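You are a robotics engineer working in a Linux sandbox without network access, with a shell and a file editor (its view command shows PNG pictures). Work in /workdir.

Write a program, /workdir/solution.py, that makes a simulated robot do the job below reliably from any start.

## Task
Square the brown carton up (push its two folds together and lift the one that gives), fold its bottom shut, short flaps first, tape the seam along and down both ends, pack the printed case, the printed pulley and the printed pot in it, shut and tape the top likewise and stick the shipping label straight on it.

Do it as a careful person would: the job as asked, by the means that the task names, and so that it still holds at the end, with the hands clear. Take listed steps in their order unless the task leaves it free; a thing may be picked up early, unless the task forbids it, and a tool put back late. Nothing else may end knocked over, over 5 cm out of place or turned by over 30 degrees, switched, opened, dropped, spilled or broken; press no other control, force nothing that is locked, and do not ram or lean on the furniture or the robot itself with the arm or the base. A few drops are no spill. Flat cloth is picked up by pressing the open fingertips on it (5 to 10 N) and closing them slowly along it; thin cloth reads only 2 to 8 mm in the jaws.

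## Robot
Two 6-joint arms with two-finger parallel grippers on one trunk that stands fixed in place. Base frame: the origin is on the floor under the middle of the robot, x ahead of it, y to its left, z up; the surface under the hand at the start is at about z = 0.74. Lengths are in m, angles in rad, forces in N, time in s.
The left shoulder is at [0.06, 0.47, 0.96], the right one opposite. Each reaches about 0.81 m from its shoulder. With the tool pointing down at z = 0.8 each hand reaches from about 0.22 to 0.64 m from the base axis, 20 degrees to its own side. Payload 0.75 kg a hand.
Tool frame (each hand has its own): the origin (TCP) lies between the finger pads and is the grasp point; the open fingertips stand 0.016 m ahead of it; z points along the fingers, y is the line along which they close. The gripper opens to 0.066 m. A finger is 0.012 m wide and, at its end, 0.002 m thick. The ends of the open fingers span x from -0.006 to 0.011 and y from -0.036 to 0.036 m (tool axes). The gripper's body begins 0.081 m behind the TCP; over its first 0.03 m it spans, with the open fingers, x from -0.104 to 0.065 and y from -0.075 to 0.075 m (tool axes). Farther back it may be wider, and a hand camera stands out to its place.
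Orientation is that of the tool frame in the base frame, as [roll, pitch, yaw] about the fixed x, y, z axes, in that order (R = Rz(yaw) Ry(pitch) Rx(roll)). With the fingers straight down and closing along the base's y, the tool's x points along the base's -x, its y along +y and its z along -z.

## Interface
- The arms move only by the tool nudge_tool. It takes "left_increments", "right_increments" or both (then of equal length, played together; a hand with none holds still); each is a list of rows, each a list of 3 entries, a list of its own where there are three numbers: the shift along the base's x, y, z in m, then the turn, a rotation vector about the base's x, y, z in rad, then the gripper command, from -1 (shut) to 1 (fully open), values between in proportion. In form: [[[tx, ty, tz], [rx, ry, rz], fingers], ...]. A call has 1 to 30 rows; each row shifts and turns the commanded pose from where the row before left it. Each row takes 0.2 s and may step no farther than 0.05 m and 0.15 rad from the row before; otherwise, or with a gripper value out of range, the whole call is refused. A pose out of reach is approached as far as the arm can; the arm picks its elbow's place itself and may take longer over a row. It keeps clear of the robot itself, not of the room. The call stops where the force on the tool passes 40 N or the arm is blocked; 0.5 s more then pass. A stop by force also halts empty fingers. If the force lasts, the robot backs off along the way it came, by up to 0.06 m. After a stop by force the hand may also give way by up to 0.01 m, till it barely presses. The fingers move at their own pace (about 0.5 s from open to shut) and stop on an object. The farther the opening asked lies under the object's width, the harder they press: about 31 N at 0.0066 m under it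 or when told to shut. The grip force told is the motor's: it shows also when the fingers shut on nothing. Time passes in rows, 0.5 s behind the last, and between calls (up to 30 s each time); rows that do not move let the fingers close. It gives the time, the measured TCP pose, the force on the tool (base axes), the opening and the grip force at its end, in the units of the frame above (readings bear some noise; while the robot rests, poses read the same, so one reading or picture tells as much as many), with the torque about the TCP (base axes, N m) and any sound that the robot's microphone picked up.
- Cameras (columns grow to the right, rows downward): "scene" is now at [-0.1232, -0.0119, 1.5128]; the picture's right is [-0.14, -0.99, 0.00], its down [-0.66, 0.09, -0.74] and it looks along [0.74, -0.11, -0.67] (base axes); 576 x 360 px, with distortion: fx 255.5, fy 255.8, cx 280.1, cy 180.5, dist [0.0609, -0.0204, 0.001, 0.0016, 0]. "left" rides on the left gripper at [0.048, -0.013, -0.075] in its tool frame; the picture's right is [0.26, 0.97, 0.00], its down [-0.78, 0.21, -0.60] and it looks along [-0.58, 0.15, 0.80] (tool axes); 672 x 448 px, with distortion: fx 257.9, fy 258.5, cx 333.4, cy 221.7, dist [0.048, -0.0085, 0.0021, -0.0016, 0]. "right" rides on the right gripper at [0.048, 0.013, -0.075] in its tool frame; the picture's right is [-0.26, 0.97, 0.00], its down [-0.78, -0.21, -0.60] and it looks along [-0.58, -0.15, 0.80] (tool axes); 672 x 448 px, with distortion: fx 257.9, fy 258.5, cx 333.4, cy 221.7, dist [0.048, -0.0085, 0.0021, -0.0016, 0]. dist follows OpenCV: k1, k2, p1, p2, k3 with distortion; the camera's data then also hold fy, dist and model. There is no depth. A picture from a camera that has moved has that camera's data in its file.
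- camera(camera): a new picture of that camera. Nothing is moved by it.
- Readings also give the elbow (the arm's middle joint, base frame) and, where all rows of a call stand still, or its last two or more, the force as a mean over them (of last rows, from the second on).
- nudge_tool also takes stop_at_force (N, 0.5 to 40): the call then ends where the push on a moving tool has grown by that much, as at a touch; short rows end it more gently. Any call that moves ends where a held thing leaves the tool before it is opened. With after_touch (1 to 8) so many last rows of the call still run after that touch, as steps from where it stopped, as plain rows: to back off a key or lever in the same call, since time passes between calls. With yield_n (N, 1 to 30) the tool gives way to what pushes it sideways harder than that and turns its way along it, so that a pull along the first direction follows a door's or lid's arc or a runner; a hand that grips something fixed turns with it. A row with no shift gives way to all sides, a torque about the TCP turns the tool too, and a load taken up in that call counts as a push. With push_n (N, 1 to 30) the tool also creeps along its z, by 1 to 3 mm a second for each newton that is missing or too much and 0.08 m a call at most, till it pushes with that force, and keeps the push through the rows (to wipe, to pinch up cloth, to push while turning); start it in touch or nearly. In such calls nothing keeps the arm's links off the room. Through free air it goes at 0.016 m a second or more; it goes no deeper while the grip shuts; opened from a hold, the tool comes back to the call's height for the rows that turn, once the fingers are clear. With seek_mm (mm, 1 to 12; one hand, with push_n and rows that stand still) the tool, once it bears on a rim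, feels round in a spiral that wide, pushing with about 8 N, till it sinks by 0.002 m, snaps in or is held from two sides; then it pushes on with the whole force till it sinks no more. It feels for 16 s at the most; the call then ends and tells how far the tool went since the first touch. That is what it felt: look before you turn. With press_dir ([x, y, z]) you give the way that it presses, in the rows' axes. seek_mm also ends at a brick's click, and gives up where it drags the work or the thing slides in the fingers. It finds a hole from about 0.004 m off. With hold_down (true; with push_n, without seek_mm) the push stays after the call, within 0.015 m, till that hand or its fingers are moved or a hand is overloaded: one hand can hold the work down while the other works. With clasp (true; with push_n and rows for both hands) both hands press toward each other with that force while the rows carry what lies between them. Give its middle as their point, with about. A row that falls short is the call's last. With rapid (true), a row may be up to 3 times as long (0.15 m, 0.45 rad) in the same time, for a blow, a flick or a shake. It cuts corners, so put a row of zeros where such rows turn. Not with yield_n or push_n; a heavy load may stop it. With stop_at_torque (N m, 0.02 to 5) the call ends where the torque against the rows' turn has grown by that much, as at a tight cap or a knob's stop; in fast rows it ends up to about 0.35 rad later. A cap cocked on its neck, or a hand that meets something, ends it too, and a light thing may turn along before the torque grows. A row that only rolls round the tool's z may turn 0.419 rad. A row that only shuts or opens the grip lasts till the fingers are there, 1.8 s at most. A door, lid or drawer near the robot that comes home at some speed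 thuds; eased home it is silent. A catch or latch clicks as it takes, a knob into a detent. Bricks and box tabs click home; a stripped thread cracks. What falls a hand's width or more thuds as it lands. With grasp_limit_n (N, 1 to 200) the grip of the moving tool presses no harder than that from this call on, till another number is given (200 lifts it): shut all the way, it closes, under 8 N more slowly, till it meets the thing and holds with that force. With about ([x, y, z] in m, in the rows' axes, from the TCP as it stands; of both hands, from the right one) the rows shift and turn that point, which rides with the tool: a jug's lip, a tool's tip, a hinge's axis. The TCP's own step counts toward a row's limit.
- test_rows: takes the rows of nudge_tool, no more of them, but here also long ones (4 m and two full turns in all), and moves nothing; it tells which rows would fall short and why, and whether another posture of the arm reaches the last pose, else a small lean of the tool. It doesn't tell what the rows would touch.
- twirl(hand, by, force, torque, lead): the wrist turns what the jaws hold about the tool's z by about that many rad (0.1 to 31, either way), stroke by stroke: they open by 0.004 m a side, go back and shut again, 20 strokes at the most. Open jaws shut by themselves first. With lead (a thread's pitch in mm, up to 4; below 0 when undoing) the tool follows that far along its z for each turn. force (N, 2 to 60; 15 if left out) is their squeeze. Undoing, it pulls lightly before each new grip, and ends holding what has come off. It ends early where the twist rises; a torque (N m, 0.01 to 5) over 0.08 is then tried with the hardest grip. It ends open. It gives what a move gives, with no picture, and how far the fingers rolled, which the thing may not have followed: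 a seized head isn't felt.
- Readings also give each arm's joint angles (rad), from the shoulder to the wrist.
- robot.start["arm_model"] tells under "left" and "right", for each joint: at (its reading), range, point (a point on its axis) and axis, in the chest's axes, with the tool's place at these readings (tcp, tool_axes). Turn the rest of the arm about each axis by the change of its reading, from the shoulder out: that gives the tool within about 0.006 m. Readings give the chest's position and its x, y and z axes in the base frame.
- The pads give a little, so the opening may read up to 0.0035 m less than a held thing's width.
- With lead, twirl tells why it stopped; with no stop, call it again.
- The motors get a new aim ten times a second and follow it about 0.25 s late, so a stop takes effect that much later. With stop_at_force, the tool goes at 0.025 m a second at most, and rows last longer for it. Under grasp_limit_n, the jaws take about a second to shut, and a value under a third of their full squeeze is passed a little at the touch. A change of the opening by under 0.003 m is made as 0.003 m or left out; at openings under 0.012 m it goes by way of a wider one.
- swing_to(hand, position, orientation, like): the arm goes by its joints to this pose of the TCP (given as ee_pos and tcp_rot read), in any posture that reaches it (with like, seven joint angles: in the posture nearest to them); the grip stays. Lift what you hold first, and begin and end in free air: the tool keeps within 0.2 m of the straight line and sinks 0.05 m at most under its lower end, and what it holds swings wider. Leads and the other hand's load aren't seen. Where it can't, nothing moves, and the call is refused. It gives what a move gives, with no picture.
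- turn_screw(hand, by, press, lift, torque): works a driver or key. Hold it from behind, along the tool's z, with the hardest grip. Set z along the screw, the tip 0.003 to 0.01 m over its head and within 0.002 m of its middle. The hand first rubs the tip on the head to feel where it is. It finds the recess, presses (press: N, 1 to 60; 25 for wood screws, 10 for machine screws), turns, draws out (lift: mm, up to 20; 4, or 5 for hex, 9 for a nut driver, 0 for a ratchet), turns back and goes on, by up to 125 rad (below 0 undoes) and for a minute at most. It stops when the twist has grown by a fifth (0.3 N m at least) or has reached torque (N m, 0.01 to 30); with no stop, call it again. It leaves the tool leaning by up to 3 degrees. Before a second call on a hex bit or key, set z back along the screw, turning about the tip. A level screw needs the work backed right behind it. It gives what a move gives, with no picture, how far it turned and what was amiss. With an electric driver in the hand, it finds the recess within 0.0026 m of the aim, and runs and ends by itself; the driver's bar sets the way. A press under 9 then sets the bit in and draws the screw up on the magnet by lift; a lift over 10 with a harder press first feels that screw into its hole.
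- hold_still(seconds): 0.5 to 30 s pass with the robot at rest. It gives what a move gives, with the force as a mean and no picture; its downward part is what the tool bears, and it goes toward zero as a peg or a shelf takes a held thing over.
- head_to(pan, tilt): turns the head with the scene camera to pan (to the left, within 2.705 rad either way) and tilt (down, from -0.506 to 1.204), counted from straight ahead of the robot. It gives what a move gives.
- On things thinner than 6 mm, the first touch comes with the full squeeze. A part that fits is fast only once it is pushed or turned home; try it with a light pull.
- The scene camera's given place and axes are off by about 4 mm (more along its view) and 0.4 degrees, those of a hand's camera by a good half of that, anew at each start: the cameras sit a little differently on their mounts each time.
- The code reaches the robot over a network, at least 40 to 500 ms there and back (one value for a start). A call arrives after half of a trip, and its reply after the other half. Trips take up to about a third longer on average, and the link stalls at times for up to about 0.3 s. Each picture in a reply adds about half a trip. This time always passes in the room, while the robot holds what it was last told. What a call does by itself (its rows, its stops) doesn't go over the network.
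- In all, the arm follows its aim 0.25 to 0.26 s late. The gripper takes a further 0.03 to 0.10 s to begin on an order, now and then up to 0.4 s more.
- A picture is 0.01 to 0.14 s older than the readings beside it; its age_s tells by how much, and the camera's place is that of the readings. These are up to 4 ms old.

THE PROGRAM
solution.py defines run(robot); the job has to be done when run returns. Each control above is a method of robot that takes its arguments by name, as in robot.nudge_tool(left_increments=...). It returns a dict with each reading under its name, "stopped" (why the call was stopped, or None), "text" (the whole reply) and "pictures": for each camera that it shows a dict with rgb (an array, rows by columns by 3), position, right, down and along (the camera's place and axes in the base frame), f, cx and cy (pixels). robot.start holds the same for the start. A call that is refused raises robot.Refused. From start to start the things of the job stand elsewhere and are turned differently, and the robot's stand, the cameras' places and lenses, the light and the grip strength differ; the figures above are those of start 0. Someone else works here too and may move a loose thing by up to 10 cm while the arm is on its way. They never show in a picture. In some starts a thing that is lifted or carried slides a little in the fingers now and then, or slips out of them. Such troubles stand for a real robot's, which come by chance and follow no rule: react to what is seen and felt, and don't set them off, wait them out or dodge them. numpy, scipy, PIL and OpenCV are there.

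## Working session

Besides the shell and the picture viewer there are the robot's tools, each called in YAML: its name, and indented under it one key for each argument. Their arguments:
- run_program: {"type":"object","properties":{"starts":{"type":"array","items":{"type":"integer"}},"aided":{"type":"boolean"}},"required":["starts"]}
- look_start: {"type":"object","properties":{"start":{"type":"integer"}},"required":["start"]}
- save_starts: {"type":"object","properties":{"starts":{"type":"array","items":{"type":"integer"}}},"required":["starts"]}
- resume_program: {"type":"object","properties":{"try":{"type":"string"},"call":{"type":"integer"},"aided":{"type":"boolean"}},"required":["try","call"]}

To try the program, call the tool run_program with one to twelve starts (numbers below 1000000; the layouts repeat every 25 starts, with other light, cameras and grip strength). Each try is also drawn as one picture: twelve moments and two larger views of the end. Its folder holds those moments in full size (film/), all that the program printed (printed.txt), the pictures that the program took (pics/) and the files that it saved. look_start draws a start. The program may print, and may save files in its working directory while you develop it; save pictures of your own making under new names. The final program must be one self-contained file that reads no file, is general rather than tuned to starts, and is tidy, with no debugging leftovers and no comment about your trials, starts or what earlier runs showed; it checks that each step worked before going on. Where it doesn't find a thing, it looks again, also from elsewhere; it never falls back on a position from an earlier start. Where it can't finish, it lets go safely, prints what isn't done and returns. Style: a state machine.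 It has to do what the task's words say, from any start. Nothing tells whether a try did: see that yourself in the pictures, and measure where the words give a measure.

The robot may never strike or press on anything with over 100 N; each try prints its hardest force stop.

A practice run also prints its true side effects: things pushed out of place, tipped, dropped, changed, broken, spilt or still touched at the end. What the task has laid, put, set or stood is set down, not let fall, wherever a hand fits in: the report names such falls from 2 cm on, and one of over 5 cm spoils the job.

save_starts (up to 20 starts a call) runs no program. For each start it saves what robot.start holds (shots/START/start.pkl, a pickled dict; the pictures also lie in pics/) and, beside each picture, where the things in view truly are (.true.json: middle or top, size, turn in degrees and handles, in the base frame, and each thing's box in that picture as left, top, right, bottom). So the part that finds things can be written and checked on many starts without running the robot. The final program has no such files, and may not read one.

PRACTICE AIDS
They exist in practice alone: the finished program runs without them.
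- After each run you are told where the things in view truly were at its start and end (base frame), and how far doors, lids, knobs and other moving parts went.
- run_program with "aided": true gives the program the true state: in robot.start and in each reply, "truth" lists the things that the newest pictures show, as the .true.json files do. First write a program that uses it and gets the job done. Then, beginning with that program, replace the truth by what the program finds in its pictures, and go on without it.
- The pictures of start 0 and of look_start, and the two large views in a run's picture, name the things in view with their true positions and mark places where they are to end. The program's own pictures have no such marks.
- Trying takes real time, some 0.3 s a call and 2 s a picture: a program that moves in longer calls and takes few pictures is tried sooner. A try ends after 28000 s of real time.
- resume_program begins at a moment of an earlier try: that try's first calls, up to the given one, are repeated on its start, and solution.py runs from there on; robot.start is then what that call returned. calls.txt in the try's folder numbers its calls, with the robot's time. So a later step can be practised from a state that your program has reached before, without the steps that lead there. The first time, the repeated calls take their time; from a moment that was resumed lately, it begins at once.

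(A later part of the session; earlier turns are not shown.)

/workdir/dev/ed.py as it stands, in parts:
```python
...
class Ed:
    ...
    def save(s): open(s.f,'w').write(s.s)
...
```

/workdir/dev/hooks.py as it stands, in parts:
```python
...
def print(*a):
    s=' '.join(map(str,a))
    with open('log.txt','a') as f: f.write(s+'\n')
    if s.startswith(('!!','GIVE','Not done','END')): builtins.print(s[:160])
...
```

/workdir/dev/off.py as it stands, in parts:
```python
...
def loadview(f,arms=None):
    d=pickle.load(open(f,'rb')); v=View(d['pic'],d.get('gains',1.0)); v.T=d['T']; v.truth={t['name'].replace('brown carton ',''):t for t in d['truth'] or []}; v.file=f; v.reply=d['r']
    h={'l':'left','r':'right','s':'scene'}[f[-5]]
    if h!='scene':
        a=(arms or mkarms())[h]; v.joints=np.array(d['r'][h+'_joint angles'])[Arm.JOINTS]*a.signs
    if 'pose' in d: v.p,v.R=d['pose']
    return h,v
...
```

```bash
cd /workdir; cat src/a_base.py src/b_arm.py
```

```text
"""Squares up a flat carton, tapes its bottom, packs three parts, tapes its top and labels it."""
import collections
import contextlib
import functools
import itertools

import cv2
import numpy as np
from scipy import ndimage, optimize
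from scipy.spatial.transform import Rotation

X, Y, Z = np.eye(3)
LEVEL = np.array([1.0, 1.0, 0.0])
HANDS = ("left", "right")
TABLE = 0.74
TIP = np.array([0.004, 0.0, 0.016])     # middle of the fingertips' ends, tool frame
rad, deg, norm = np.radians, np.degrees, np.linalg.norm


class Failed(Exception):
    """A step did not have the result it should have."""


# ---------------------------------------------------------------- geometry

def vec(*values):
    return np.array(values, float)


def unit(v):
    return np.asarray(v, float) / norm(v)


def heading(angle):
    return vec(np.cos(angle), np.sin(angle), 0)


def bearing(v):
    return float(np.arctan2(v[1], v[0]))


def wrap(angle, period=2 * np.pi):
    return (angle + period / 2) % period - period / 2


def spin(rotvec):
    return cv2.Rodrigues(np.asarray(rotvec, float))[0]


def turn(axis, angle):
    return spin(unit(axis) * angle)


def rotvec(R):
    return Rotation.from_matrix(R).as_rotvec()


def axes(z, x):
    """Rotation with this z axis, and its x axis as near to x as can be."""
    z = unit(z)
    x = unit(x - z * (x @ z))
    return np.column_stack([x, np.cross(z, x), z])


def tilted(way, degrees):
    """Tool leaning from straight down toward a level direction, camera underneath."""
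    a = rad(degrees)
    return axes(way * np.sin(a) - Z * np.cos(a), -way * np.cos(a) - Z * np.sin(a))


def tip_at(point, R, tip=TIP):
    """Tool pose that puts a point of the tool at a point of the room."""
    return point - R @ tip, R


def shifted(pose, by):
    return pose[0] + by, pose[1]


def between(a, b, f):
    return a[0] + (b[0] - a[0]) * f, spin(rotvec(b[1] @ a[1].T) * f) @ a[1]


def about_y(a):
    c, s = np.cos(a), np.sin(a)
    return np.array([[c, 0, s], [0, 1, 0], [-s, 0, c]])


def about_z(a):
    c, s = np.cos(a), np.sin(a)
    return np.array([[c, -s, 0], [s, c, 0], [0, 0, 1]])


# ---------------------------------------------------------------- arms

class Arm:
    """Kinematics of one arm, and the allowance that its soft, sticky joints need.

    Joint angles are counted about +z, +y, +y, +z, +y, +z of the upright arm.
    """
    JOINTS = [0, 1, 3, 4, 5, 6]
    FRICTION = vec(0.0033, 0.017, 0.008, 0.0038, 0.0055, 0.004)     # rad that a joint trails
    SAG = vec(0, 0.045, 0.015, 0.05, 0.02, 0)                       # rad for each metre of lever
    GIVE = vec(0.008, 0.004, 0.0045, 0.024, 0.014, 0.06)            # rad for each N m

    def __init__(self, name, model, chest):
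        self.name = name
        mirror = np.sign(model["axis"][0][2])
        self.signs = vec(mirror, 1, 1, mirror, 1, mirror)
        self.limits = np.sort(np.array(model["range"])[self.JOINTS] * self.signs[:, None])
        points = np.array(model["point"])[self.JOINTS] + chest
        self.shoulder = points[1]
        upper = points[2] - points[1]
        self.upper = norm(upper)
        self.crook = np.arctan2(norm(upper[:2]), upper[2]) - model["at"][1]
        self.fore = norm(points[4] - points[2])
        self.hand = norm(np.array(model["tcp"]) + chest - points[4])
        self.goal = self.q = self.sent = None       # wanted joints, reached joints, commanded pose
        self.way = np.zeros(6)                      # last direction of each joint
        self.trim = np.zeros(6)
        self.offset = np.zeros(6)                   # true joints less read joints
        self.mount = np.zeros(6)                    # shift and turn of the hand's camera
        self.load = 0.0, TIP                        # weight carried, and its place in the tool's axes
        self.push, self.point = np.zeros(3), TIP    # force to bring to bear, and where
        self.grip = 1.0
        self.astray = False                         # whether a stop has left the commanded pose in doubt

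    def chain(self, q):
        """Tool pose, and the 6 x 6 Jacobian about the TCP."""
        base = about_z(q[0])
        elbow = self.shoulder + base @ about_y(q[1] + self.crook)[:, 2] * self.upper
        fore = base @ about_y(q[1] + q[2])
        wrist = elbow + fore[:, 2] * self.fore
        rolled = fore @ about_z(q[3])
        R = rolled @ about_y(q[4]) @ about_z(q[5])
        p = wrist + R[:, 2] * self.hand
        lines = np.array([Z, base[:, 1], base[:, 1], fore[:, 2], rolled[:, 1], R[:, 2]])
        points = np.array([self.shoulder, self.shoulder, elbow, wrist, wrist, wrist])
        return (p, R), np.vstack([np.cross(lines, p - points).T, lines.T])

    def pose(self, q=None):
        return self.chain(self.goal if q is None else q)[0]

    def solve(self, pose, bend):
        """Joints for a pose, or an array of them, with the wrist bent to this side; or as near as they get."""
        p, R = pose
        x, y, z = np.moveaxis(p - R[..., 2] * self.hand - self.shoulder, -1, 0)
        cos = np.clip((x * x + y * y + z * z - self.upper ** 2 - self.fore ** 2) / (2 * self.upper * self.fore), -1, 0.96)
        elbow, pan = np.arccos(cos), np.arctan2(y, x)
        lift = np.arctan2(np.hypot(x, y), z) - np.arctan2(self.fore * np.sin(elbow), self.upper + self.fore * cos)
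        c0, s0, c, s = (f(a)[..., None] for a in (pan, lift + elbow) for f in (np.cos, np.sin))
        ahead, aside = c0 * R[..., 0, :] + s0 * R[..., 1, :], c0 * R[..., 1, :] - s0 * R[..., 0, :]
        under, along = c * ahead - s * R[..., 2, :], s * ahead + c * R[..., 2, :]
        return np.stack([pan, lift - self.crook, elbow + self.crook,
                         np.arctan2(bend * aside[..., 2], bend * under[..., 2]),
                         bend * np.arccos(np.clip(along[..., 2], -1, 1)),
                         np.arctan2(bend * along[..., 1], -bend * along[..., 0])], -1)

    def resting(self, bend=1):
        """Joints that hold the hand high up and out of the head's view."""
        q = self.solve((vec(0.33, 0.45 * np.sign(self.shoulder[1]), 1.16), tilted(X, 25)), 1)
        return q if bend > 0 else q + (0, 0.3, 0.6, 0, -1.85, 0)

    def follow(self, poses):
        """Joints along a dense path that begins where the arm is, and their margin."""
        poses = tuple(map(np.array, zip(*poses)))
        path = np.unwrap(np.vstack([self.goal, self.solve(poses, np.sign(self.goal[4]))]), axis=0)[1:]
        return path, self.margin(path, poses)

    def margin(self, path, poses):
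        """Least distance of joints from their limits and from a straight wrist (rad), and from full stretch (dm)."""
        p, R = poses
        spare = self.upper + self.fore - 0.007 - norm(p - R[..., 2] * self.hand - self.shoulder, axis=-1)
        return np.minimum(np.minimum(path - self.limits[:, 0], self.limits[:, 1] - path).min(-1),
                          np.minimum(10 * spare, np.abs(path[..., 4]) - 0.1)).min(0)

    def margins(self, poses, shifts=np.zeros((1, 3))):
        """The margins along a path for the two bends of the wrist, for each shift of the path."""
        p, R = map(np.array, zip(*densify(poses, 0.05, 0.2)))
        poses = p[:, None] + shifts, R[:, None]
        return np.array([self.margin(np.unwrap(self.solve(poses, bend), axis=0), poses) for bend in (1, -1)])

    def lose_track(self):
        """The robot has put the commanded pose about where the arm is."""
        self.sent, self.way, self.astray = self.pose(self.q - self.offset), np.zeros(6), True

    def camera(self, view, offset, mount):
        """Where the hand's camera was for a picture, given the errors of the joints and its mount."""
        (p0, R0), (p, R) = self.pose(view.joints), self.pose(view.joints + offset)
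        return (p + R @ (R0.T @ (view.given[0] - p0) + mount[:3]),
                R @ spin(mount[3:]) @ R0.T @ view.given[1])

    def command(self, q, last):
        """The pose to command so that the arm, coming from `last`, gets to q."""
        self.way = np.clip(self.way + (q - last) / 0.003, -1, 1)
        (_, R), J = self.chain(q)
        torque = sum(np.r_[force, np.cross(R @ point, force)] @ J
                     for force, point in ((self.load[0] * Z, self.load[1]), (self.push, self.point)))
        q = q + self.FRICTION * self.way + self.SAG * J[2] + self.GIVE * torque + self.trim
        return self.pose(np.clip(q - self.offset, self.limits[:, 0] + 0.005, self.limits[:, 1] - 0.005))


def densify(poses, step=0.03, angle=0.12):
    dense = [poses[0]]
    for a, b in zip(poses, poses[1:]):
        n = int(max(norm(b[0] - a[0]) / step, norm(rotvec(b[1] @ a[1].T)) / angle)) + 1
        dense += [between(a, b, (i + 1) / n) for i in range(n)]
    return dense


class Body:
    """Moves the two arms and keeps the newest readings."""

    def __init__(self, robot):
        self.robot = robot
        chest = np.array(robot.start["chest position"], float)
        self.arms = {h: Arm(h, robot.start["arm_model"][h], chest) for h in HANDS}
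        self.heard = []
        self.gains = {}                             # colour balance of each camera
        self.head = None                            # corrected pose of the head's camera
        self.take(robot.start)
        for arm in self.arms.values():
            arm.goal, arm.sent = arm.q, arm.pose(arm.q)

    def take(self, reply):
        self.reply = {k: v for k, v in reply.items() if k != "pictures"}
        for h, arm in self.arms.items():
            arm.q = np.array(reply[h + "_joint angles"])[Arm.JOINTS] * arm.signs + arm.offset
        for line in reply["text"].splitlines():
            if line.startswith("heard:"):
                self.heard += [word.strip() for word in line[6:].split(",")]

    def where(self, hand):
        return self.arms[hand].pose(self.arms[hand].q)

    def goal(self, hand):
        return self.arms[hand].pose()

    def lag(self, hand):
        """How far the fingertips stand off the place they were sent to."""
        (p, R), (p0, R0) = self.where(hand), self.goal(hand)
        return p + R @ TIP - p0 - R0 @ TIP

    def width(self, hand):
        return self.reply[hand + "_gripper_width"]

    def squeeze(self, hand):
        return self.reply[hand + "_grasp_force"]

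    def force(self, hand):
        return np.array(self.reply[hand + "_ft_force"])

    def play(self, paths, grip=None, push=None, again=2, **options):
        """Runs joint paths, one row each 0.2 s. A shorter path waits at its end.

        Meanwhile the hands' pushes change evenly to those given.
        """
        for h, value in (grip or {}).items():
            self.arms[h].grip = value
            paths.setdefault(h, [self.arms[h].goal])
        for h in push or {}:
            paths.setdefault(h, [self.arms[h].goal] * 4)
        count = max(len(path) for path in paths.values())
        paths = {h: np.array(path)[np.minimum(np.arange(count), len(path) - 1)] for h, path in paths.items()}
        rows = {h: [] for h in paths}
        for i in range(count):
            steps = {}
            for h, path in paths.items():
                arm = self.arms[h]
                arm.push = arm.push + ((push or {}).get(h, arm.push) - arm.push) / (count - i)
                aim = arm.command(path[i], arm.goal)
                steps[h] = aim[0] - arm.sent[0], rotvec(aim[1] @ arm.sent[1].T)
                arm.goal, arm.sent = path[i], aim
            n = int(max(max(norm(d) / 0.049, norm(a) / 0.148) for d, a in steps.values())) + 1
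            for h, (d, a) in steps.items():
                rows[h] += [[(d / n).tolist(), (a / n).tolist(), float(self.arms[h].grip)]] * n
        short = set()
        for i in range(0, len(rows[h]), 30):
            self.take(self.robot.nudge_tool(**{h + "_increments": r[i:i + 30] for h, r in rows.items()}, **options))
            if self.reply["stopped"]:
                return self.resume(paths, again)
            short |= {h for h in paths if h + " hand out of reach" in self.reply["text"]}
        for h in short:
            self.arms[h].lose_track()
            if norm(self.lag(h)) > 0.04:
                raise Failed("the %s arm falls short of its path" % h)

    def resume(self, paths, again):
        """After a stop. In a stretched or loaded arm mere friction can read as a large force; it goes on slowly."""
        arms, why = self.arms, self.reply["stopped"]
        done = sum(norm(path - arms[h].q, axis=1) for h, path in paths.items()).argmin()
        rest = {h: [arm.q, *(paths[h][done:] if h in paths else [arm.goal])] for h, arm in arms.items()}
        push = {h: arm.push for h, arm in arms.items()}
        doubtful = any(h + " hand" in why and (arm.q[2] < 1.25 or arm.push.any() or arm.load[0]) for h, arm in arms.items())
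        for arm in arms.values():
            arm.lose_track()
            arm.goal, arm.push = arm.q, np.zeros(3)
        if not (again and doubtful and "force" in why and "other arm" not in why):
            raise Failed("an arm was stopped: " + why)
        self.play({h: np.vstack([np.linspace(a, b, 4)[1:] for a, b in zip(path, path[1:])])
                   for h, path in rest.items()}, push=push, again=again - 1)

    def move(self, left=None, right=None, step=0.03, angle=0.11, grip=None, push=None):
        """Straight lines through poses; the hands reach their nth poses together."""
        ways = {h: [w] if isinstance(w, tuple) else list(w)
                for h, w in zip(HANDS, (left, right)) if w is not None}
        last = {h: self.goal(h) for h in ways}
        dense = {h: [] for h in ways}
        for k in range(max(map(len, ways.values()), default=0)):
            aim = {h: w[min(k, len(w) - 1)] for h, w in ways.items()}
            n = int(max(max(norm(aim[h][0] - last[h][0]) / step,
                            norm(rotvec(aim[h][1] @ last[h][1].T)) / angle) for h in ways)) + 1
            for h in ways:
                dense[h] += [between(last[h], aim[h], (i + 1) / n) for i in range(n)]
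            last = aim
        paths = {}
        for h in ways:
            paths[h], margin = self.arms[h].follow(dense[h])
            if margin < -0.2:
                raise Failed("the %s arm cannot follow its path" % h)
        self.play(paths, grip, push)

    def shift(self, hand, by, **options):
        self.move(**{hand: shifted(self.goal(hand), by)}, **options)

    def grip(self, squeeze=200, **values):
        self.play({}, values, grasp_limit_n=squeeze)

    def press(self, **forces):
        self.play({}, push=forces)

    def settle(self, *hands, tolerance=0.002):
        """In free air: learns what the arms still lack, and makes it up."""
        for attempt in range(3):
            off = [h for h in hands if norm(self.lag(h)) > tolerance]
            if not off:
                return
            for h in off:
                arm = self.arms[h]
                error = arm.goal - arm.q
                wrong = np.abs(error) > 0.002
                # a joint that merely ran on at the end of a quick move tells nothing
                arm.trim = np.clip(arm.trim + 0.8 * error * wrong * ((error * arm.way > 0) | (attempt > 0)),
                                   -0.08, 0.08)
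                arm.way = np.where(wrong, np.sign(error), arm.way)
            self.play({h: [self.arms[h].goal] for h in off})

    def touch(self, *hands, way=-Z, step=0.0025, most=0.025):
        """Steps on until the hands bear on something."""
        free = {h: self.lag(h) @ way for h in hands}
        for _ in range(int(most / step)):
            before = {h: self.lag(h) @ way for h in free}
            self.move(**{h: shifted(self.goal(h), step * way) for h in free})
            now = {h: self.lag(h) @ way for h in free}
            free = {h: max(free[h], now[h]) for h in free
                    if (before[h] - now[h] < 0.6 * step or min(free[h], 0) - now[h] < 0.003)
                    and -self.force(h) @ way < 17}
            if not free:
                return
        raise Failed("nothing was felt where something should be")

    def swing(self, hand, q):
        """By the robot's own planner: the only way to bend the wrist to its other side, or to set the command."""
        arm = self.arms[hand]
        p, R = arm.pose(q - arm.offset)
        way = np.sign(q - arm.q)
        self.take(self.robot.swing_to(
            hand=hand, position=p.tolist(), orientation=Rotation.from_matrix(R).as_euler("xyz").tolist(),
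            like=np.insert(q * arm.signs, 2, 0).tolist()))
        arm.goal, arm.sent, arm.way, arm.astray = q, (p, R), way, False
        if np.abs(arm.q - q).max() > 0.3:
            raise Failed("the %s arm did not reach its posture" % hand)

    def posture(self, hand, poses):
        """The joints at the first pose from which the whole path can be followed best."""
        arm = self.arms[hand]
        margin, bend = max(zip(arm.margins(poses)[:, 0], (1, -1)),
                           key=lambda m: min(m[0], 0.2) + 0.1 * (m[1] * arm.goal[4] > 0 and m[0] > 0))
        if margin < -0.15:
            raise Failed("the %s arm cannot reach there" % hand)
        return arm.solve(poses[0], bend)

    def route(self, hand, q):
        """Joint path to q: the fingertips go straight while the wrist joints turn evenly."""
        arm = self.arms[hand]
        q0, p0, p1 = arm.goal, arm.pose()[0], arm.pose(q)[0]
        n = int(max(np.abs(q - q0)[3:].sum() / 0.2, np.abs(q - q0).max() / 0.11, norm(p1 - p0) / 0.04)) + 2
        path = []
        for f in np.arange(1, n + 1) / n:
            now = q0 + (q - q0) * f
            for _ in range(4):
                (p, _), J = arm.chain(now)
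                J = J[:3, :3]
                now[:3] += J.T @ np.linalg.solve(J @ J.T + 1e-3 * np.eye(3), p0 + (p1 - p0) * f - p)
                now[2] = max(now[2], min(q0[2], q[2], 0.7))
            path.append(now)
        return path

    def go(self, grip=None, **targets):
        """Through free air to joint postures, or to the beginning of paths."""
        paths = {}
        for h, target in targets.items():
            q = target if isinstance(target, np.ndarray) else self.posture(
                h, [target] if isinstance(target, tuple) else target)
            arm = self.arms[h]
            if q[4] * arm.goal[4] < 0:
                self.play({h: self.route(h, arm.resting(arm.goal[4]))})
                self.swing(h, arm.resting(q[4]))
            paths[h] = self.route(h, q)
        self.play(paths, grip)
        for h in targets:
            self.regain(h)

    def regain(self, hand):
        """In free air: sets the commanded pose anew, if a stop has left it in doubt."""
        astray = self.arms[hand].astray
        if astray:
            self.swing(hand, self.arms[hand].goal)
        return astray

    def rest(self, *hands):
        for h in hands or HANDS:
            self.arms[h].trim = np.zeros(6)
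        self.go(**{h: self.arms[h].resting() for h in hands or HANDS})

    def picture(self, camera):
        view = View(self.robot.camera(camera=camera)["pictures"][camera], self.gains.get(camera, 1.0))
        if camera in HANDS:
            arm = self.arms[camera]
            view.joints = arm.q - arm.offset
            view.p, view.R = arm.camera(view, arm.offset, arm.mount)
        elif self.head is not None:
            view.p, view.R = self.head
        return view
```

```bash
cd /workdir; cat src/e_things.py src/f_room.py; cat dev/hooks.py
```

```text
# ---------------------------------------------------------------- the other things

HUES = {"gun": (0, 7, 125), "pulley": (68, 20, 80), "case": (107, 10, 110), "pot": (131, 12, 90)}      # hue, spread, saturation
PART_SIZES = {"case": (0.081, 0.053, 0.028), "pulley": (0.052, 0.052, 0.03), "pot": (0.054, 0.054, 0.04)}
PART_GIRTH = {"case": (0.001, 0.027), "pulley": (0.001, 0.019), "pot": (0.012, 0.036)}    # heights of full width
PART_FOOT = TABLE + 0.009
LABEL_SIZE, FEEDER_TOP = (0.114, 0.076), TABLE + 0.075
# The tape gun's axes: x toward its nose, z along its roll.
HUB, HANDLE, ROLLER = vec(0.035, 0.008, 0), vec(-0.094, -0.016, 0), vec(0.141, -0.05, 0)


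def coloured(view, name):
    """Where a thing's colour shows. The parts' flat tops may glare, which makes them pale but bright."""
    middle, spread, least = HUES[name]
    hue, saturation, value = np.moveaxis(view.hsv.astype(np.float32), 2, 0)
    glare = (saturation * value > 45 * 255) & (name in PART_SIZES)
    return (np.abs(wrap(hue - middle, 180)) <= spread) & ((saturation > least) | glare) & (value > 25)


def patches(view, mask, height, least, most):
    """Patches of a mask over the table whose area (m2) is within bounds, the largest first.

    Each comes as its pixels, laid on the level plane at this height.
    """
    count, labels, stats, _ = cv2.connectedComponentsWithStats(mask.astype(np.uint8))
    found = []
    for k in np.flatnonzero(stats[:, 4] > 15)[1:]:
        pixels = np.argwhere(labels == k)[:, ::-1]
        points = view.on_plane(pixels, height * Z)
        middle = points.mean(0)
        depth = (middle - view.p) @ view.R[:, 2]
        area = len(pixels) * depth ** 3 / view.focal.prod() / norm(middle - view.p)
        if 0.15 < middle[0] < 0.8 and abs(middle[1]) < 0.68 and least < area < most:
            found.append((area, points))
    return [points for _, points in sorted(found, key=lambda f: -f[0])]


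def find_part(view, name, foot=PART_FOOT):
    """Middle of the foot of a part that stands at this height, and the bearing of its longer side; or None."""
    mask = cv2.morphologyEx(coloured(view, name).astype(np.float32), cv2.MORPH_CLOSE, np.ones((3, 3)))
    low, high = foot + vec(*PART_GIRTH[name])
    for blob in patches(view, mask > 0, (low + high) / 2, 0.001, 0.008):
        points = grid(blob.mean(0) * LEVEL, X, Y, (0.13, 0.13), 0.001)
        plan = points[np.minimum(view.sample(points + low * Z, mask), view.sample(points + high * Z, mask)) > 0.5]
        if len(plan) > 600:
            return plan.mean(0) + foot * Z, bearing(np.linalg.eigh(np.cov(plan.T))[1][:, -1])
    return None


def find_gun(view):
    """Middle and bearing of the lying tape gun, from its red hub and handle; or None."""
    red = patches(view, coloured(view, "gun"), TABLE + 0.056, 0.0015, 0.007)
    for hub, handle in itertools.permutations(red, 2):
        long_hub, long_handle = (np.sqrt(np.linalg.eigvalsh(np.cov(p.T))[-1]) for p in (hub, handle))
        hub, handle = hub.mean(0), view.on_plane(view.project(handle.mean(0)), (TABLE + 0.029) * Z)
        if long_hub < 0.026 < long_handle and abs(norm((hub - handle)[:2]) - norm(HUB - HANDLE)) < 0.015:
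            yaw = bearing(hub - handle) - bearing(HUB - HANDLE)
            return vec(*((hub + handle - about_z(yaw) @ (HUB + HANDLE)) / 2)[:2], TABLE + 0.029), yaw
    return None


def find_handle(view, yaw):
    """As find_gun, from a near view of the handle alone and its rough bearing."""
    for points in patches(view, coloured(view, "gun"), TABLE + 0.038, 0.0015, 0.005):
        way = np.linalg.eigh(np.cov(points.T))[1][:, -1]
        way *= np.sign(way @ heading(yaw))
        low, high = np.percentile(points @ way, (1, 99))
        if 0.1 < high - low < 0.15:
            middle = points.mean(0) + ((low + high) / 2 - points.mean(0) @ way) * way
            return vec(*(middle - about_z(bearing(way)) @ HANDLE)[:2], TABLE + 0.029), bearing(way)
    return None


def whiteness(rgb):
    """1 for white paper, 0 for card, wood and whatever is dark."""
    rgb = rgb.astype(np.float32) + 1
    return np.clip((rgb[..., 2] / rgb[..., 0] - 0.72) / 0.12, 0, 1) * np.clip((rgb[..., 0] - 100) / 40, 0, 1)


def best_oblong(view, image, near, reach, yaws, step, fit, slant=np.eye(3)):
    """Where on a level or slanted plane an image best shows the label: place, bearing and score.

    fit(mean, outside, x, y) gives the scores; mean(cells) is the image's mean over these cells,
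    which lie so far outside the label's outline, at x along it and y across it.
    """
    points = grid(near, *slant.T[:2], np.broadcast_to(2 * np.array(reach) + 0.18, 2), step)
    plane = view.sample(points, image.astype(np.float32))
    cells = grid(np.zeros(3), X, Y, ((2 * int(0.09 / step) + 0.5) * step,) * 2, step) + step / 4
    found = []
    for yaw in yaws:
        x, y, _ = np.moveaxis(cells @ about_z(yaw), 2, 0)
        scores = fit(lambda part: cv2.filter2D(plane, -1, part / part.sum(), borderType=cv2.BORDER_CONSTANT),
                     np.maximum(np.abs(x) - LABEL_SIZE[0] / 2, np.abs(y) - LABEL_SIZE[1] / 2), x, y)
        found.append((points.reshape(-1, 3)[scores.argmax()], yaw, float(scores.max())))
    return max(found, key=lambda f: f[2])


def find_feeder(view):
    """The label on its feeder, by the dark rim round its held end. Its bearing points to that end."""
    def fit(mean, outside, x, y):
        rim = (np.abs(outside - 0.01) < 0.007) & (x > -0.02)
        sides = [mean(rim & side) for side in (y > 0.04, y < -0.04, x > 0.06)]
        return np.min(sides, 0) - mean(outside < -0.002)

    return best_oblong(view, (view.dark & view.raw.any(2)) - whiteness(view.rgb), vec(0.55, 0, FEEDER_TOP),
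                       (0.2, 0.45), rad(np.arange(-90, 90, 4)), 0.003, fit)


def find_label(view, near, yaw, reach=0.02, swing=10, droop=0):
    """The white label near a place, by its outline."""
    def fit(mean, outside, x, y):
        return mean(np.abs(outside + 0.002) < 0.002) - mean(np.abs(outside - 0.002) < 0.002)

    return best_oblong(view, whiteness(view.rgb), near, reach,
                       yaw + rad(np.arange(-swing, swing + 0.1, 1)), 0.001, fit,
                       turn(heading(yaw + np.pi / 2), rad(droop)))


def table_limits(view):
    """The x of the table's front edge, and of the white leaflet or wall behind the work."""
    points = grid(vec(0.55, 0, TABLE), X, Y, (0.8, 0.8), 0.004)
    rgb = view.sample(points).astype(np.float32)
    wood = (rgb[..., 0] > 1.2 * rgb[..., 2]) & (rgb[..., 0] > 130)
    white = ndimage.binary_opening(whiteness(rgb) > 0.5, np.ones((1, 30)))
    xs = points[:, 0, 0]
    return xs[(wood.mean(1) > 0.5).argmax()], xs[((white.any(1) & (xs > 0.6)) | (xs > 0.85)).argmax()]


def tint(rgb):
    """How far a colour leans from blue to red: tape more than card."""
    red, _, blue = np.moveaxis(rgb.astype(np.float32) + 4, -1, 0)
    return (red - blue) / (red + blue)


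def amber(rgb):
    """1 for tape, 0 for card and for whatever is pale or dark."""
    return np.clip((tint(rgb) - 0.38) / 0.15, 0, 1) * (rgb[..., 1] > 0.4 * rgb[..., 0]) * (rgb[..., 0] > 36)


def tape_on(view, points, across):
    """For each point, how much more the card looks like tape there than to both sides of it."""
    tints = tint(view.sample(points[:, None] + np.arange(-0.06, 0.0601, 0.004)[:, None] * across))
    return np.median(tints[:, 12:19], 1) - np.median(np.hstack([tints[:, :5], tints[:, -5:]]), 1)


def find_seam(view, carton):
    """The shut carton, put right sideways and in its bearing by the dark line between its flaps, or the tape on it."""
    along, step = np.arange(-0.11, 0.07, 0.003), 0.0005
    rgb = view.sample(carton.lid + along[:, None, None] * carton.u + step * np.arange(-120, 121)[:, None] * carton.n)
    shade = np.log(rgb.astype(np.float32).sum(2) + 20)
    line = np.clip(np.minimum(np.roll(shade, 6, 1), np.roll(shade, -6, 1)) - shade, 0, 0.4)
    tints = ndimage.uniform_filter1d(tint(rgb), 12, axis=1)
    strip = sum(np.clip(np.roll(tints, 40 * way, 1) - np.roll(tints, 53 * way, 1), 0, 0.1) for way in (1, -1))
    marks = line + strip
    score, aside, slope = max(
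        (marks[np.arange(len(along)), np.rint(120 + (aside + slope * along) / step).astype(int)].mean(), aside, slope)
        for aside in np.arange(-0.02, 0.0201, step) for slope in np.arange(-0.14, 0.141, 0.005))
    return carton.but(place=carton.centre + aside * carton.n, yaw=carton.yaw + slope), score


def find_roller(view, carton, near, reach):
    """Middle of the roller, seen from ahead, near a place; with `reach`, also at another height.

    Also gives the gun's lean to the left, from the place of the roll over it, and a score.
    """
    step, row = 0.001, 50
    points = grid(near + 0.06 * Z, Z, carton.n, (0.22, 0.16), step)
    plane = amber(view.sample(points)) * ~carton.hides(points[:, 80] - 0.004 * Z, view.p)[:, None]
    window = np.r_[np.full(6, -1 / 12), np.full(48, 1 / 48), np.full(6, -1 / 12)][None]
    strip = cv2.filter2D(plane, -1, window, borderType=cv2.BORDER_CONSTANT)
    middle = strip[row - 4:row + 25].mean(0).argmax()
    if reach:
        row = 22 + np.cumsum(plane[10:75, max(middle - 12, 0):middle + 12].mean(1) - 0.45).argmin()
        middle = strip[row - 4:row + 25].mean(0).argmax()
    roll = strip[row + 80:row + 130].mean(0).argmax()
    return (near + step * ((row - 50) * Z + (middle - 80.5) * carton.n), (roll - middle) * step / 0.106,
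            strip[row - 4:row + 25, middle].mean())


# ---------------------------------------------------------------- room to move

def corners(xs, ys, zs):
    return np.array(list(itertools.product(xs, ys, zs)), float)


# Points on the open gripper, in the tool's axes: fingers, rail, camera, motor and wrist.
GRIPPER = np.vstack([corners([0.004], [-0.034, 0.034], [0.016]),
                     corners([-0.009, 0.02], [-0.045, 0.045], [-0.022]),
                     corners([-0.022, 0.022], [-0.075, 0, 0.075], [-0.081, -0.125]),
                     corners([0.065], [-0.025, 0.025], [-0.067, -0.09]),
                     corners([-0.104], [-0.024, 0.024], [-0.105, -0.14]),
                     corners([-0.035, 0.035], [-0.035, 0.035], [-0.17, -0.23])])


class Room:
    """The things to keep clear of, as upright boxes."""

    def __init__(self):
        self.boxes = {}
        self.front = 0.0            # x of the table's front edge
        self.put("trunk", vec(-0.025, 0, 0), 0, (0.4, 1.2), 0.833)

    def put(self, name, middle, yaw, size, top):
        self.boxes[name] = vec(*middle[:2], 0), about_z(yaw), vec(size[0] / 2, size[1] / 2, top)

    def beside(self, carton):
        """This room with the standing carton in it."""
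        room = Room()
        room.boxes = dict(self.boxes)
        room.put("carton", carton.centre, carton.yaw, (0.227, 0.157), carton.top)
        return room

    def covers(self, name, point):
        middle, R, half = self.boxes[name]
        return (np.abs((point - middle) @ R) < half)[:2].all()

    def clearance(self, points, shifts=np.zeros(3), but=()):
        """Least distance of the points from the boxes (up to 5 cm), for each shift of the points."""
        least = np.full(shifts.shape[:-1], 0.05)
        for name, (middle, R, half) in self.boxes.items():
            low = points[points[:, 2] < half[2] + 0.05]
            if name not in but and len(low):
                out = np.abs((low - middle) @ R + (shifts @ R)[..., None, :]) - half
                least = np.minimum(least, np.maximum(np.maximum(out[..., 0], out[..., 1]), out[..., 2]).min(-1))
        return least


def gripper_points(poses):
    return np.vstack([p + GRIPPER @ R.T for p, R in poses])

# ======== development hooks (not part of the final program)
import pickle, os, time
from PIL import Image
np.set_printoptions(precision=3, suppress=True, linewidth=200)
class Spy:
    def __init__(s, robot, n=0):
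        s.r=robot; s.start=robot.start; s.n=n; s.Refused=robot.Refused; s.T={}; s.seen=set(); s.last=robot.start; s.note(robot.start)
    def note(s,r):
        for t in r.get('truth',[]) or []: s.T[t['name'].replace('brown carton ','')]=t
        if r.get('truth') is not None: s.seen={t['name'].replace('brown carton ','') for t in r['truth']}
        if 'left_ee_pos' in r: s.last=r
    def __getattr__(s,name):
        f=getattr(s.r,name)
        def call(**k):
            try: r=f(**k)
            except s.Refused as e: print('  REFUSED',name,e); raise
            s.n+=1; s.note(r)
            for l in r['text'].split('\n'):
                if name!='camera' and l and not l.startswith(('heard: rip','left_','right_','time_s','chest','head pan','left joints','right joints','stops so far')): print(f'  #{s.n}>>',l[:200])
            if name=='camera':
                c=k['camera']; p=r['pictures'][c]; f_=f'{s.n:03d}_{c[0]}'
                Image.fromarray(p['rgb']).save(f_+'.png')
                pickle.dump(dict(pic=p,truth=r.get('truth'),T=s.T,r={k:v for k,v in s.last.items() if k not in('pictures','truth','text','arm_model')}),open(f_+'.pkl','wb'))
            return r
        return call
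def true_carton(T,seen=None):
    """centre, R, shear"""
    S={k:v for k,v in T.items() if seen is None or k in seen}
    th=S['left wall']['now'] if 'left wall' in S else 180-S['back wall']['now'] if 'back wall' in S else S['right wall']['now'] if 'right wall' in S else 90
    e=vec(np.cos(rad(th)),0,np.sin(rad(th))); P=[];Q=[];D=[];E=[]; f=-0.075*e
    M={'front':(f,0.0505,-X),'back':(f+0.15*e,0.0505,X),'left':(f+0.075*e-0.11*X,0.0465,e),'right':(f+0.075*e+0.11*X,0.0465,-e)}
    for s_,(p,hv,ax) in M.items():
        for n,sg in (('bottom',-1),('top',1)):
            t=S.get(f'{s_} {n} flap')
            if t: P.append(p+sg*hv*Y); Q.append(t['pivot']); D.append(-sg*ax); E.append(t['axis'])
    if len(P)<2: return None
    for n in ('left wall','back wall'):
        if n in S: D.append(-Y); E.append(S[n]['axis'])
    P,Q,D,E=map(np.array,(P,Q,D,E))
    R=Rotation.align_vectors(np.vstack([Q-Q.mean(0),0.05*E]),np.vstack([P-P.mean(0),0.05*D]))[0].as_matrix()
    return Q.mean(0)-R@P.mean(0),R,th
def mm(v): return (1e3*np.asarray(v)).round().astype(int)
START=int(os.getcwd().split('start')[-1].split('_')[0]) if 'start' in os.getcwd() else -1
def fmt(x):
    if isinstance(x,(float,np.floating)): return f'{x:.3g}'
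    if isinstance(x,np.ndarray): return str(mm(x))
    if isinstance(x,dict) and 'centre' in x: return f"T{mm(x['centre'])}y{x['yaw']:.0f}t{x['tilt']}"
    if isinstance(x,Carton): return f'C{mm(x.centre)[:2]}y{deg(x.yaw):.0f}s{x.shear:.0f}'
    return str(x)
def truth_line(j):
    r=j.body.robot; t=true_carton(r.T,r.seen)
    if not t: return ''
    c,R,th=t; o=f' T:{mm(c)} y{deg(bearing(R[:,0])):.0f} s{th:.0f} u_z{R[2,0]:.2f} v_z{R[2,1]:.2f}'
    for n in ('bottom','top'):
        a=[r.T[k]['now'] if k in r.seen else None for k in [f'{s} {n} flap' for s in('left','right','front','back')]]
        if any(x and abs(x)>4 for x in a): o+=' '+n[0].upper()+'/'.join('?' if x is None else f'{x:.0f}' for x in a)
    return o
def note(j,*what):
    b=j.body; print(f'#{b.robot.n}',*map(fmt,what),truth_line(j) if what[-1] is not None else '')
Job.note=note
def feel(j,tag,hs=HANDS):
    b=j.body; j.note(tag,*[f'{h[0]}:lag{mm(b.lag(h))} F{b.force(h).round().astype(int)}' for h in hs])
_picture=Body.picture
def picture(b,camera):
    v=_picture(b,camera); f=f'{b.robot.n:03d}_{camera[0]}.pkl'; d=pickle.load(open(f,'rb')); d['pose']=v.p,v.R; d['gains']=b.gains.get(camera,1.0); pickle.dump(d,open(f,'wb')); return v
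Body.picture=picture
def checkpoint(j,state):
    r=j.body.robot; j.body.robot=None; pickle.dump((state,r.n,r.T,dump(j)),open(f'ck_{r.n}.pkl','wb')); j.body.robot=r; print(f'== #{r.n} t={r.last["time_s"]:.0f} {state}')
def dump(o):
    if type(o).__name__=='View': return ('obj','View',{k:v for k,v in o.__dict__.items() if k in('p','R','focal','centre','raw')})
    if type(o).__name__ in ('Job','Body','Arm','Room','Carton','View','Hold'): return ('obj',type(o).__name__,dump(o.__dict__))
    if isinstance(o,dict): return {k:dump(v) for k,v in o.items() if k not in('truth','arm_model')}
    if isinstance(o,(list,tuple)): return type(o)(dump(v) for v in o)
    return o
def undump(o):
    if isinstance(o,tuple) and len(o)==3 and isinstance(o[0],str) and o[0]=='obj':
        x=object.__new__(globals()[o[1]]); x.__dict__.update(undump(o[2])); return x
    if isinstance(o,dict): return {k:undump(v) for k,v in o.items()}
    if isinstance(o,(list,tuple)): return type(o)(undump(v) for v in o)
    return o
def begin(robot,resume=None):
    spy=Spy(robot); j=Job(spy); state='survey'
    if resume:
        state,spy.n,T,d=pickle.load(open(f'/workdir/runs/{resume[0]}/ck_{resume[1]}.pkl','rb')); spy.T={**T,**spy.T}
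        old=undump(d)
        for h,a in old.body.arms.items():
            for k,v in j.body.arms[h].__dict__.items():
                if k not in a.__dict__ or (k=='load' and not isinstance(a.load,tuple)): setattr(a,k,v)
        if old.carton: old.carton=old.carton.but()
        old.body.robot=spy; j.body.__dict__.update(old.body.__dict__); old.body=j.body; j.__dict__.update(old.__dict__)
        if j.last_look is None:
            n=max(int(f[:-6]) for f in os.listdir(f'/workdir/runs/{resume[0]}') if f.endswith('_s.pkl') and int(f[:-6])<=resume[1])
            j.last_look=View(pickle.load(open(f'/workdir/runs/{resume[0]}/{n:03d}_s.pkl','rb'))['pic']); j.last_look.p,j.last_look.R=j.body.head
        j.last_look.develop(j.body.gains['scene'])
    return j,state
def steps(j,state,until=None,limit=3):
    count={}; fails=0
    while state and state!=until:
        count[state]=count.get(state,0)+1
        if count[state]>(3 if state=="take_gun" and j.taped==0 else 5 if state=="take_gun" else 9) or fails>limit: print('GIVE UP',state); return None
        try: state=getattr(j,state)()
        except (Failed,j.body.robot.Refused) as e:
            print('!! FAILED',j.body.robot.n,state,e); fails+=1; state='recover'
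        checkpoint(j,state)
    return state
_take=Body.take
def take(b,reply):
    _take(b,reply)
    with open('log.pkl','ab') as f:
        for h,a in b.arms.items():
            if a.sent is not None and not reply.get('stopped'): pickle.dump((h,a.sent,a.q-a.offset,reply[h+'_ft_force'],reply[h+'_moment'],a.way),f)
Body.take=take

def true_gun(j):
    G=j.body.robot.T['red tape gun']; c=vec(*G['centre']); d=vec(*G['handles'][0])-c
    gy=-j.body.where('right')[1][:,1]
    R1=Rotation.align_vectors([unit(d),0.01*gy],[unit([-0.094,-0.016,0]),0.01*Y])[0].as_matrix()
    C=[turn(d,a)@R1 for a in rad(np.arange(-20,20,0.5))]
    k=np.argmin([abs(deg(np.arccos(R[2,2]))-G['tilt'])+0.03*abs(i*0.5-20) for i,R in enumerate(C)])
    return c,C[k]
def gshow(j,tag,snap=True):
    b=j.body; r=b.robot
    if snap: b.picture('scene')
    o=f'#{r.n} {tag}'; tc=true_carton(r.T,r.seen); p,R=b.where('right'); K=j.carton
    m=p+R@j.hold.roller-K.lid; g0=b.goal('right'); g=g0[0]+g0[1]@j.hold.roller-K.lid; B=np.array([-K.u,K.n,Z])
    if snap: o+=f' goal{mm(B@g)} read{mm(B@m)}'
    if tc and 'red tape gun' in r.seen:
        c,Rc,th=tc; u=unit(Rc[:,0]*LEVEL); u=u*np.sign(u@K.u); n=np.cross(Z,u); g,G=true_gun(j); x=g+G@ROLLER-c-0.054*Z; gi=G.T@R[:,2]
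        o+=f" true{mm([-x@u,x@n,x[2]])} lean{deg(np.arctan2(G[:,0]@u,-G[2,0])):.0f} side{deg(np.arcsin(G[2,2])):.0f} yaw{deg(np.arcsin(G[:,2]@u)):.0f} piv{deg(np.arctan2(gi[0],-gi[2])):.0f}"+(f" C{mm(B@(c-K.centre))[:2]}y{deg(wrap(bearing(u)-K.yaw)):.0f}" if snap else '')
    print(o,*b.heard,'M%.2f'%(np.array(b.reply['right_moment'])@K.n),'w%.1f'%(1e3*b.width('right')))
def cshow(j,tag):
    b=j.body; r=b.robot; b.picture('scene'); t=true_carton(r.T,r.seen); o=f'#{r.n} {tag} span{j.span():.3f}'
    if t:
        c,R,th=t; o+=f' c{mm(c)} y{deg(bearing(R[:,0])):.0f} uz{R[2,0]:.2f} wz{R[2,2]:.2f} s{th:.0f}'
        for h in HANDS:
            p,S=b.where(h); o+=f' {h[0]}:'+''.join(str(mm(R.T@(p+S@vec(0.004,y,0.016)-c))) for y in (-0.034,0.034))+f'F{(R.T@b.force(h)).round().astype(int)}'
    print(o)
def resync(j,n):
    b=j.body; b.take(b.robot.start); b.robot.n=n
    for a in b.arms.values(): a.goal=a.q; a.push=np.zeros(3); a.way=np.zeros(6); a.sent=a.pose(a.q-a.offset)
def true_roller(j):
    r=j.body.robot; c,Rc,th=true_carton(r.T,r.seen); u=unit(Rc[:,0]*LEVEL); u=u*np.sign(u@j.carton.u); n=np.cross(Z,u); g,G=true_gun(j); x=g+G@ROLLER-c-0.054*Z
    return vec(-x@u,x@n,x[2])
def centre_roller(j,gain=0.6):
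    e=true_roller(j)[1]; j.hold.roller=j.hold.roller+gain*e*j.body.goal('right')[1].T@j.carton.n
import builtins, traceback
def print(*a):
    s=' '.join(map(str,a))
    with open('log.txt','a') as f: f.write(s+'\n')
    if s.startswith(('!!','GIVE','Not done','END')): builtins.print(s[:160])
def full(robot,resume=None,until=None,limit=4,prep=None):
    j,st=begin(robot,resume)
    if prep: st=prep(j) or st
    try: print('END',steps(j,st,until,limit))
    except Exception: print('!! CRASH',traceback.format_exc()[-150:]); print(' ',traceback.format_exc())
def wall_b(j):
    K=j.carton; v=j.body.picture('scene'); K2,s=locate([v],K,0.02,6)
    print('END wallB',(100*tape_on(v,K2.lid-END*K2.u-np.outer(np.arange(0.006,0.061,0.006),Z),K2.n)).round().astype(int))
```

```bash
cd /workdir; cat dev/off.py; cat dev/lg.sh; dev/lg.sh 137_start53 205 232 230
```

```text
import glob,pickle,sys,time,os
for f in sorted(glob.glob('/workdir/src/*.py')): exec(compile(open(f).read(),f,'exec'))
np.set_printoptions(precision=2,suppress=True,linewidth=200)
def mm(v): return (1e3*np.asarray(v)).round(1)
MODEL=pickle.load(open('/workdir/shots/0/start.pkl','rb'))['arm_model']
def mkarms():
    A={h:Arm(h,MODEL[h],vec(0,0,0.96)) for h in HANDS}
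    for a in A.values(): a.goal=a.q=np.zeros(6)
    return A
def loadview(f,arms=None):
    d=pickle.load(open(f,'rb')); v=View(d['pic'],d.get('gains',1.0)); v.T=d['T']; v.truth={t['name'].replace('brown carton ',''):t for t in d['truth'] or []}; v.file=f; v.reply=d['r']
    h={'l':'left','r':'right','s':'scene'}[f[-5]]
    if h!='scene':
        a=(arms or mkarms())[h]; v.joints=np.array(d['r'][h+'_joint angles'])[Arm.JOINTS]*a.signs
    if 'pose' in d: v.p,v.R=d['pose']
    return h,v
def hsv(v): return cv2.cvtColor(v.rgb,cv2.COLOR_RGB2HSV)
def true_carton(T,seen=None):
    """centre, R, shear"""
    S={k:v for k,v in T.items() if seen is None or k in seen}
    th=S['left wall']['now'] if 'left wall' in S else 180-S['back wall']['now'] if 'back wall' in S else S['right wall']['now'] if 'right wall' in S else 90
    e=vec(np.cos(rad(th)),0,np.sin(rad(th))); P=[];Q=[];D=[];E=[]; f=-0.075*e
    M={'front':(f,0.0505,-X),'back':(f+0.15*e,0.0505,X),'left':(f+0.075*e-0.11*X,0.0465,e),'right':(f+0.075*e+0.11*X,0.0465,-e)}
    for s_,(p,hv,ax) in M.items():
        for n,sg in (('bottom',-1),('top',1)):
            t=S.get(f'{s_} {n} flap')
            if t: P.append(p+sg*hv*Y); Q.append(t['pivot']); D.append(-sg*ax); E.append(t['axis'])
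    if len(P)<2: return None
    for n in ('left wall','back wall'):
        if n in S: D.append(-Y); E.append(S[n]['axis'])
    P,Q,D,E=map(np.array,(P,Q,D,E))
    R=Rotation.align_vectors(np.vstack([Q-Q.mean(0),0.05*E]),np.vstack([P-P.mean(0),0.05*D]))[0].as_matrix()
    return Q.mean(0)-R@P.mean(0),R,th
def overlay(v,c,scale=3,box=None,im=None):
    pts,_=c.edges(0.006); pts=pts[~c.hides(pts,v.p)]
    if im is None: im=cv2.resize(v.rgb,None,fx=scale,fy=scale,interpolation=cv2.INTER_CUBIC)
    for p in (v.project(pts)+0.5)*scale-0.5: cv2.circle(im,(int(round(p[0])),int(round(p[1]))),1,(0,255,255),-1)
    return im if box is None else im[box[1]*scale:box[3]*scale,box[0]*scale:box[2]*scale]
class FakeRobot:
    start=pickle.load(open('/workdir/shots/0/start.pkl','rb'))
def layout_job(k):
    L=pickle.load(open('/workdir/dev/L.pkl','rb'))[k]; T=L['T']; j=Job(FakeRobot()); c,R,th=true_carton(T)
    j.carton=Carton(c,bearing(R[:,0]),0,2); j.room.front,back=L['lim']; j.room.put("leaflet", vec(back + 0.1, 0, 0), 0, (0.2, 1.2), 1.0)
    g=L['gun'] or (vec(0.42,-0.34,0.769),0.0)
    if 'red tape gun' in T: g=vec(*T['red tape gun']['centre']),rad(T['red tape gun']['yaw'])
    t=T['shipping label']; G=globals(); old=G['find_gun'],G['find_part'],G['find_feeder']
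    G['find_gun']=lambda v:g; G['find_part']=lambda v,n,f=0.749:(vec(*T['printed '+n]['centre'][:2],f),rad(T['printed '+n]['yaw'])); G['find_feeder']=lambda v:(vec(*t['centre']),rad(t['yaw']+90),1)
    j.note_things(None); G['find_gun'],G['find_part'],G['find_feeder']=old
    for h in HANDS: j.body.arms[h].goal=j.body.arms[h].resting()
    return j
def undump(o):
    if isinstance(o,tuple) and len(o)==3 and isinstance(o[0],str) and o[0]=='obj':
        x=object.__new__(globals()[o[1]]); x.__dict__.update(undump(o[2])); return x
    if isinstance(o,dict): return {k:undump(v) for k,v in o.items()}
    if isinstance(o,(list,tuple)): return type(o)(undump(v) for v in o)
    return o
def ckjob(run,n):
    state,n,T,d=pickle.load(open(f'/workdir/runs/{run}/ck_{n}.pkl','rb')); j=undump(d); j.T=T; return j
def true_gun(G):
    c=vec(*G['centre']); d=vec(*G['handles'][0])-c
    R1=Rotation.align_vectors([unit(d),0.01*unit(np.cross(d,Z+0.1*X))],[unit([-0.094,-0.016,0]),0.01*Y])[0].as_matrix()
    C=Rotation.from_rotvec(np.outer(rad(np.arange(-180,180,0.5)),unit(d))).as_matrix()@R1
    e=np.abs(deg(np.arccos(np.clip(C[:,2,2],-1,1)))-G['tilt'])+np.abs(deg(wrap(np.arctan2(C[:,1,0],C[:,0,0])-rad(G['yaw']))))*np.hypot(C[:,0,0],C[:,1,0])*2
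    return c,C[e.argmin()],e.min()
#!/bin/bash
# lg.sh run from to : log lines whose call number is in range
awk -v a=$2 -v b=$3 '{n=$0; sub(/^[^0-9]*/,"",n); n=n+0; if ($0 ~ /^(#|==|!!|  #)/) cur=n; if (cur>=a && cur<=b) print}' /workdir/runs/$1/log.txt | sed -E 's/ u_z-?0.0[0-9] v_z-?[01].0[0-9]//; s/ None *$//' | cut -c1-${4:-150}
#205 [113 -14] at[114   1 -16] lack[-3 -5  2] st0 true[122   5 -24] lean52 side-4 yaw-3 piv53 rip M0.74 w23.8
#206 [110 -23] at[114  -1 -24] lack[-5 -5  3] st0 true[123   2 -33] lean51 side-5 yaw-4 piv52 M0.86 w23.8
#207 [110 -32] at[114  -1 -31] lack[-7 -4  3] st0 true[123   2 -42] lean51 side-6 yaw-5 piv52 rip M0.96 w23.8
#208 [110 -41] at[113   0 -41] lack[-8 -4  2] st0 true[124   3 -51] lean51 side-6 yaw-5 piv52 M1.03 w23.8
#209 [110 -49] at[113   1 -48] lack[-10  -5   2] st0 true[123   4 -58] lean51 side-6 yaw-5 piv52 M1.04 w24.0
#210 [139 -49] at[124  -3 -41] lack[ 0 -3 -3] st0 true[134   1 -51] lean52 side-6 yaw-6 piv52 M0.53 w23.8
  #211>> heard: snap
#212 off goal[144   0  52] read[137   1  50] true[157   5  43] lean24 side-2 yaw-8 piv52 C[ 3 -4]y-1 snap M0.20 w23.6
== #212 t=334 put_gun
  #217>> stopped in row 27 (right hand): the held thing left the tool; the commanded pose is now the measured one
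!! FAILED 217 put_gun an arm was stopped: stopped in row 27 (right hand): the held thing left the tool; the commanded pose is now the measured one
== #217 t=354 recover
== #226 t=368 take_stock
#227 feeder [ 626 -273  815] 1.6
#228 see C[370 -61]y-33s86 0.498 
#228 see C[370 -61]y-33s86 0.504 
== #228 t=368 fold_long
#232 check 0.982  T:[364 -64 866] y-33 s88 B91/?/90/90
```

```bash
cd /workdir; grep -l "held thing left the tool" runs/1[0-3]*/log.txt | while read f; do echo $f; grep -h "FAILED.*held thing" $f | cut -c1-90; done; cat > /tmp/a.py <<'E'
exec(open('/workdir/dev/off.py').read())
from PIL import Image
ims=[]
for run,n0 in (('137_start53',226),('138_start53',215),('137_start60',0)):
    fs=sorted(glob.glob(f'/workdir/runs/{run}/*_s.pkl'))
    f=[f for f in fs if int(f.split('/')[-1][:3])>n0][0] if n0 else fs[-1]
    h,v=loadview(f); print(f,v.truth.get('red tape gun'))
    ims.append(cv2.resize(v.rgb[120:360,256:576],None,fx=2,fy=2,interpolation=cv2.INTER_CUBIC))
Image.fromarray(np.hstack(ims)).save('/tmp/v.png')
E
OMP_NUM_THREADS=1 python3 /tmp/a.py
```

```text
runs/108_start1/log.txt
!! FAILED 182 put_gun an arm was stopped: stopped in row 30 (right hand): the held thing l
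runs/108_start7/log.txt
!! FAILED 128 take_gun an arm was stopped: stopped in row 1 (right hand): the held thing l
runs/112_start16/log.txt
!! FAILED 237 put_gun an arm was stopped: stopped in row 1 (right hand): the held thing le
!! FAILED 373 put_gun an arm was stopped: stopped in row 30 (right hand): the held thing l
runs/117_start18/log.txt
!! FAILED 590 take_gun an arm was stopped: stopped in row 1 (right hand): the held thing l
runs/136_start47/log.txt
!! FAILED 390 take_gun an arm was stopped: stopped in row 4 (right hand): the held thing l
runs/136_start90/log.txt
!! FAILED 96 stand_up an arm was stopped: stopped in row 3 (left hand): the held thing lef
runs/137_start53/log.txt
!! FAILED 217 put_gun an arm was stopped: stopped in row 27 (right hand): the held thing l
runs/137_start60/log.txt
!! FAILED 227 put_gun an arm was stopped: stopped in row 27 (right hand): the held thing l
runs/138_start53/log.txt
!! FAILED 219 put_gun an arm was stopped: stopped in row 1 (right hand): the held thing le
/workdir/runs/137_start53/227_s.pkl {'name': 'red tape gun', 'centre': [0.318, -0.499, 0.767], 'size': [0.307, 0.125, 0.058], 'yaw': 46.0, 'tilt': 174, 'foot_top_z': [0.721, 0.812], 'handles': [[0.24, -0.553, 0.758]]}
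/workdir/runs/138_start53/218_s.pkl {'name': 'red tape gun', 'centre': [0.425, -0.411, 0.777], 'size': [0.307, 0.125, 0.058], 'yaw': -46.0, 'tilt': 164, 'foot_top_z': [0.728, 0.825], 'handles': [[0.372, -0.333, 0.769]]}
/workdir/runs/137_start60/305_s.pkl {'name': 'red tape gun', 'centre': [0.259, -0.473, 0.744], 'size': [0.307, 0.125, 0.058], 'yaw': -149.0, 'tilt': 68, 'foot_top_z': [0.591, 0.897], 'handles': [[0.281, -0.439, 0.658]]}
```

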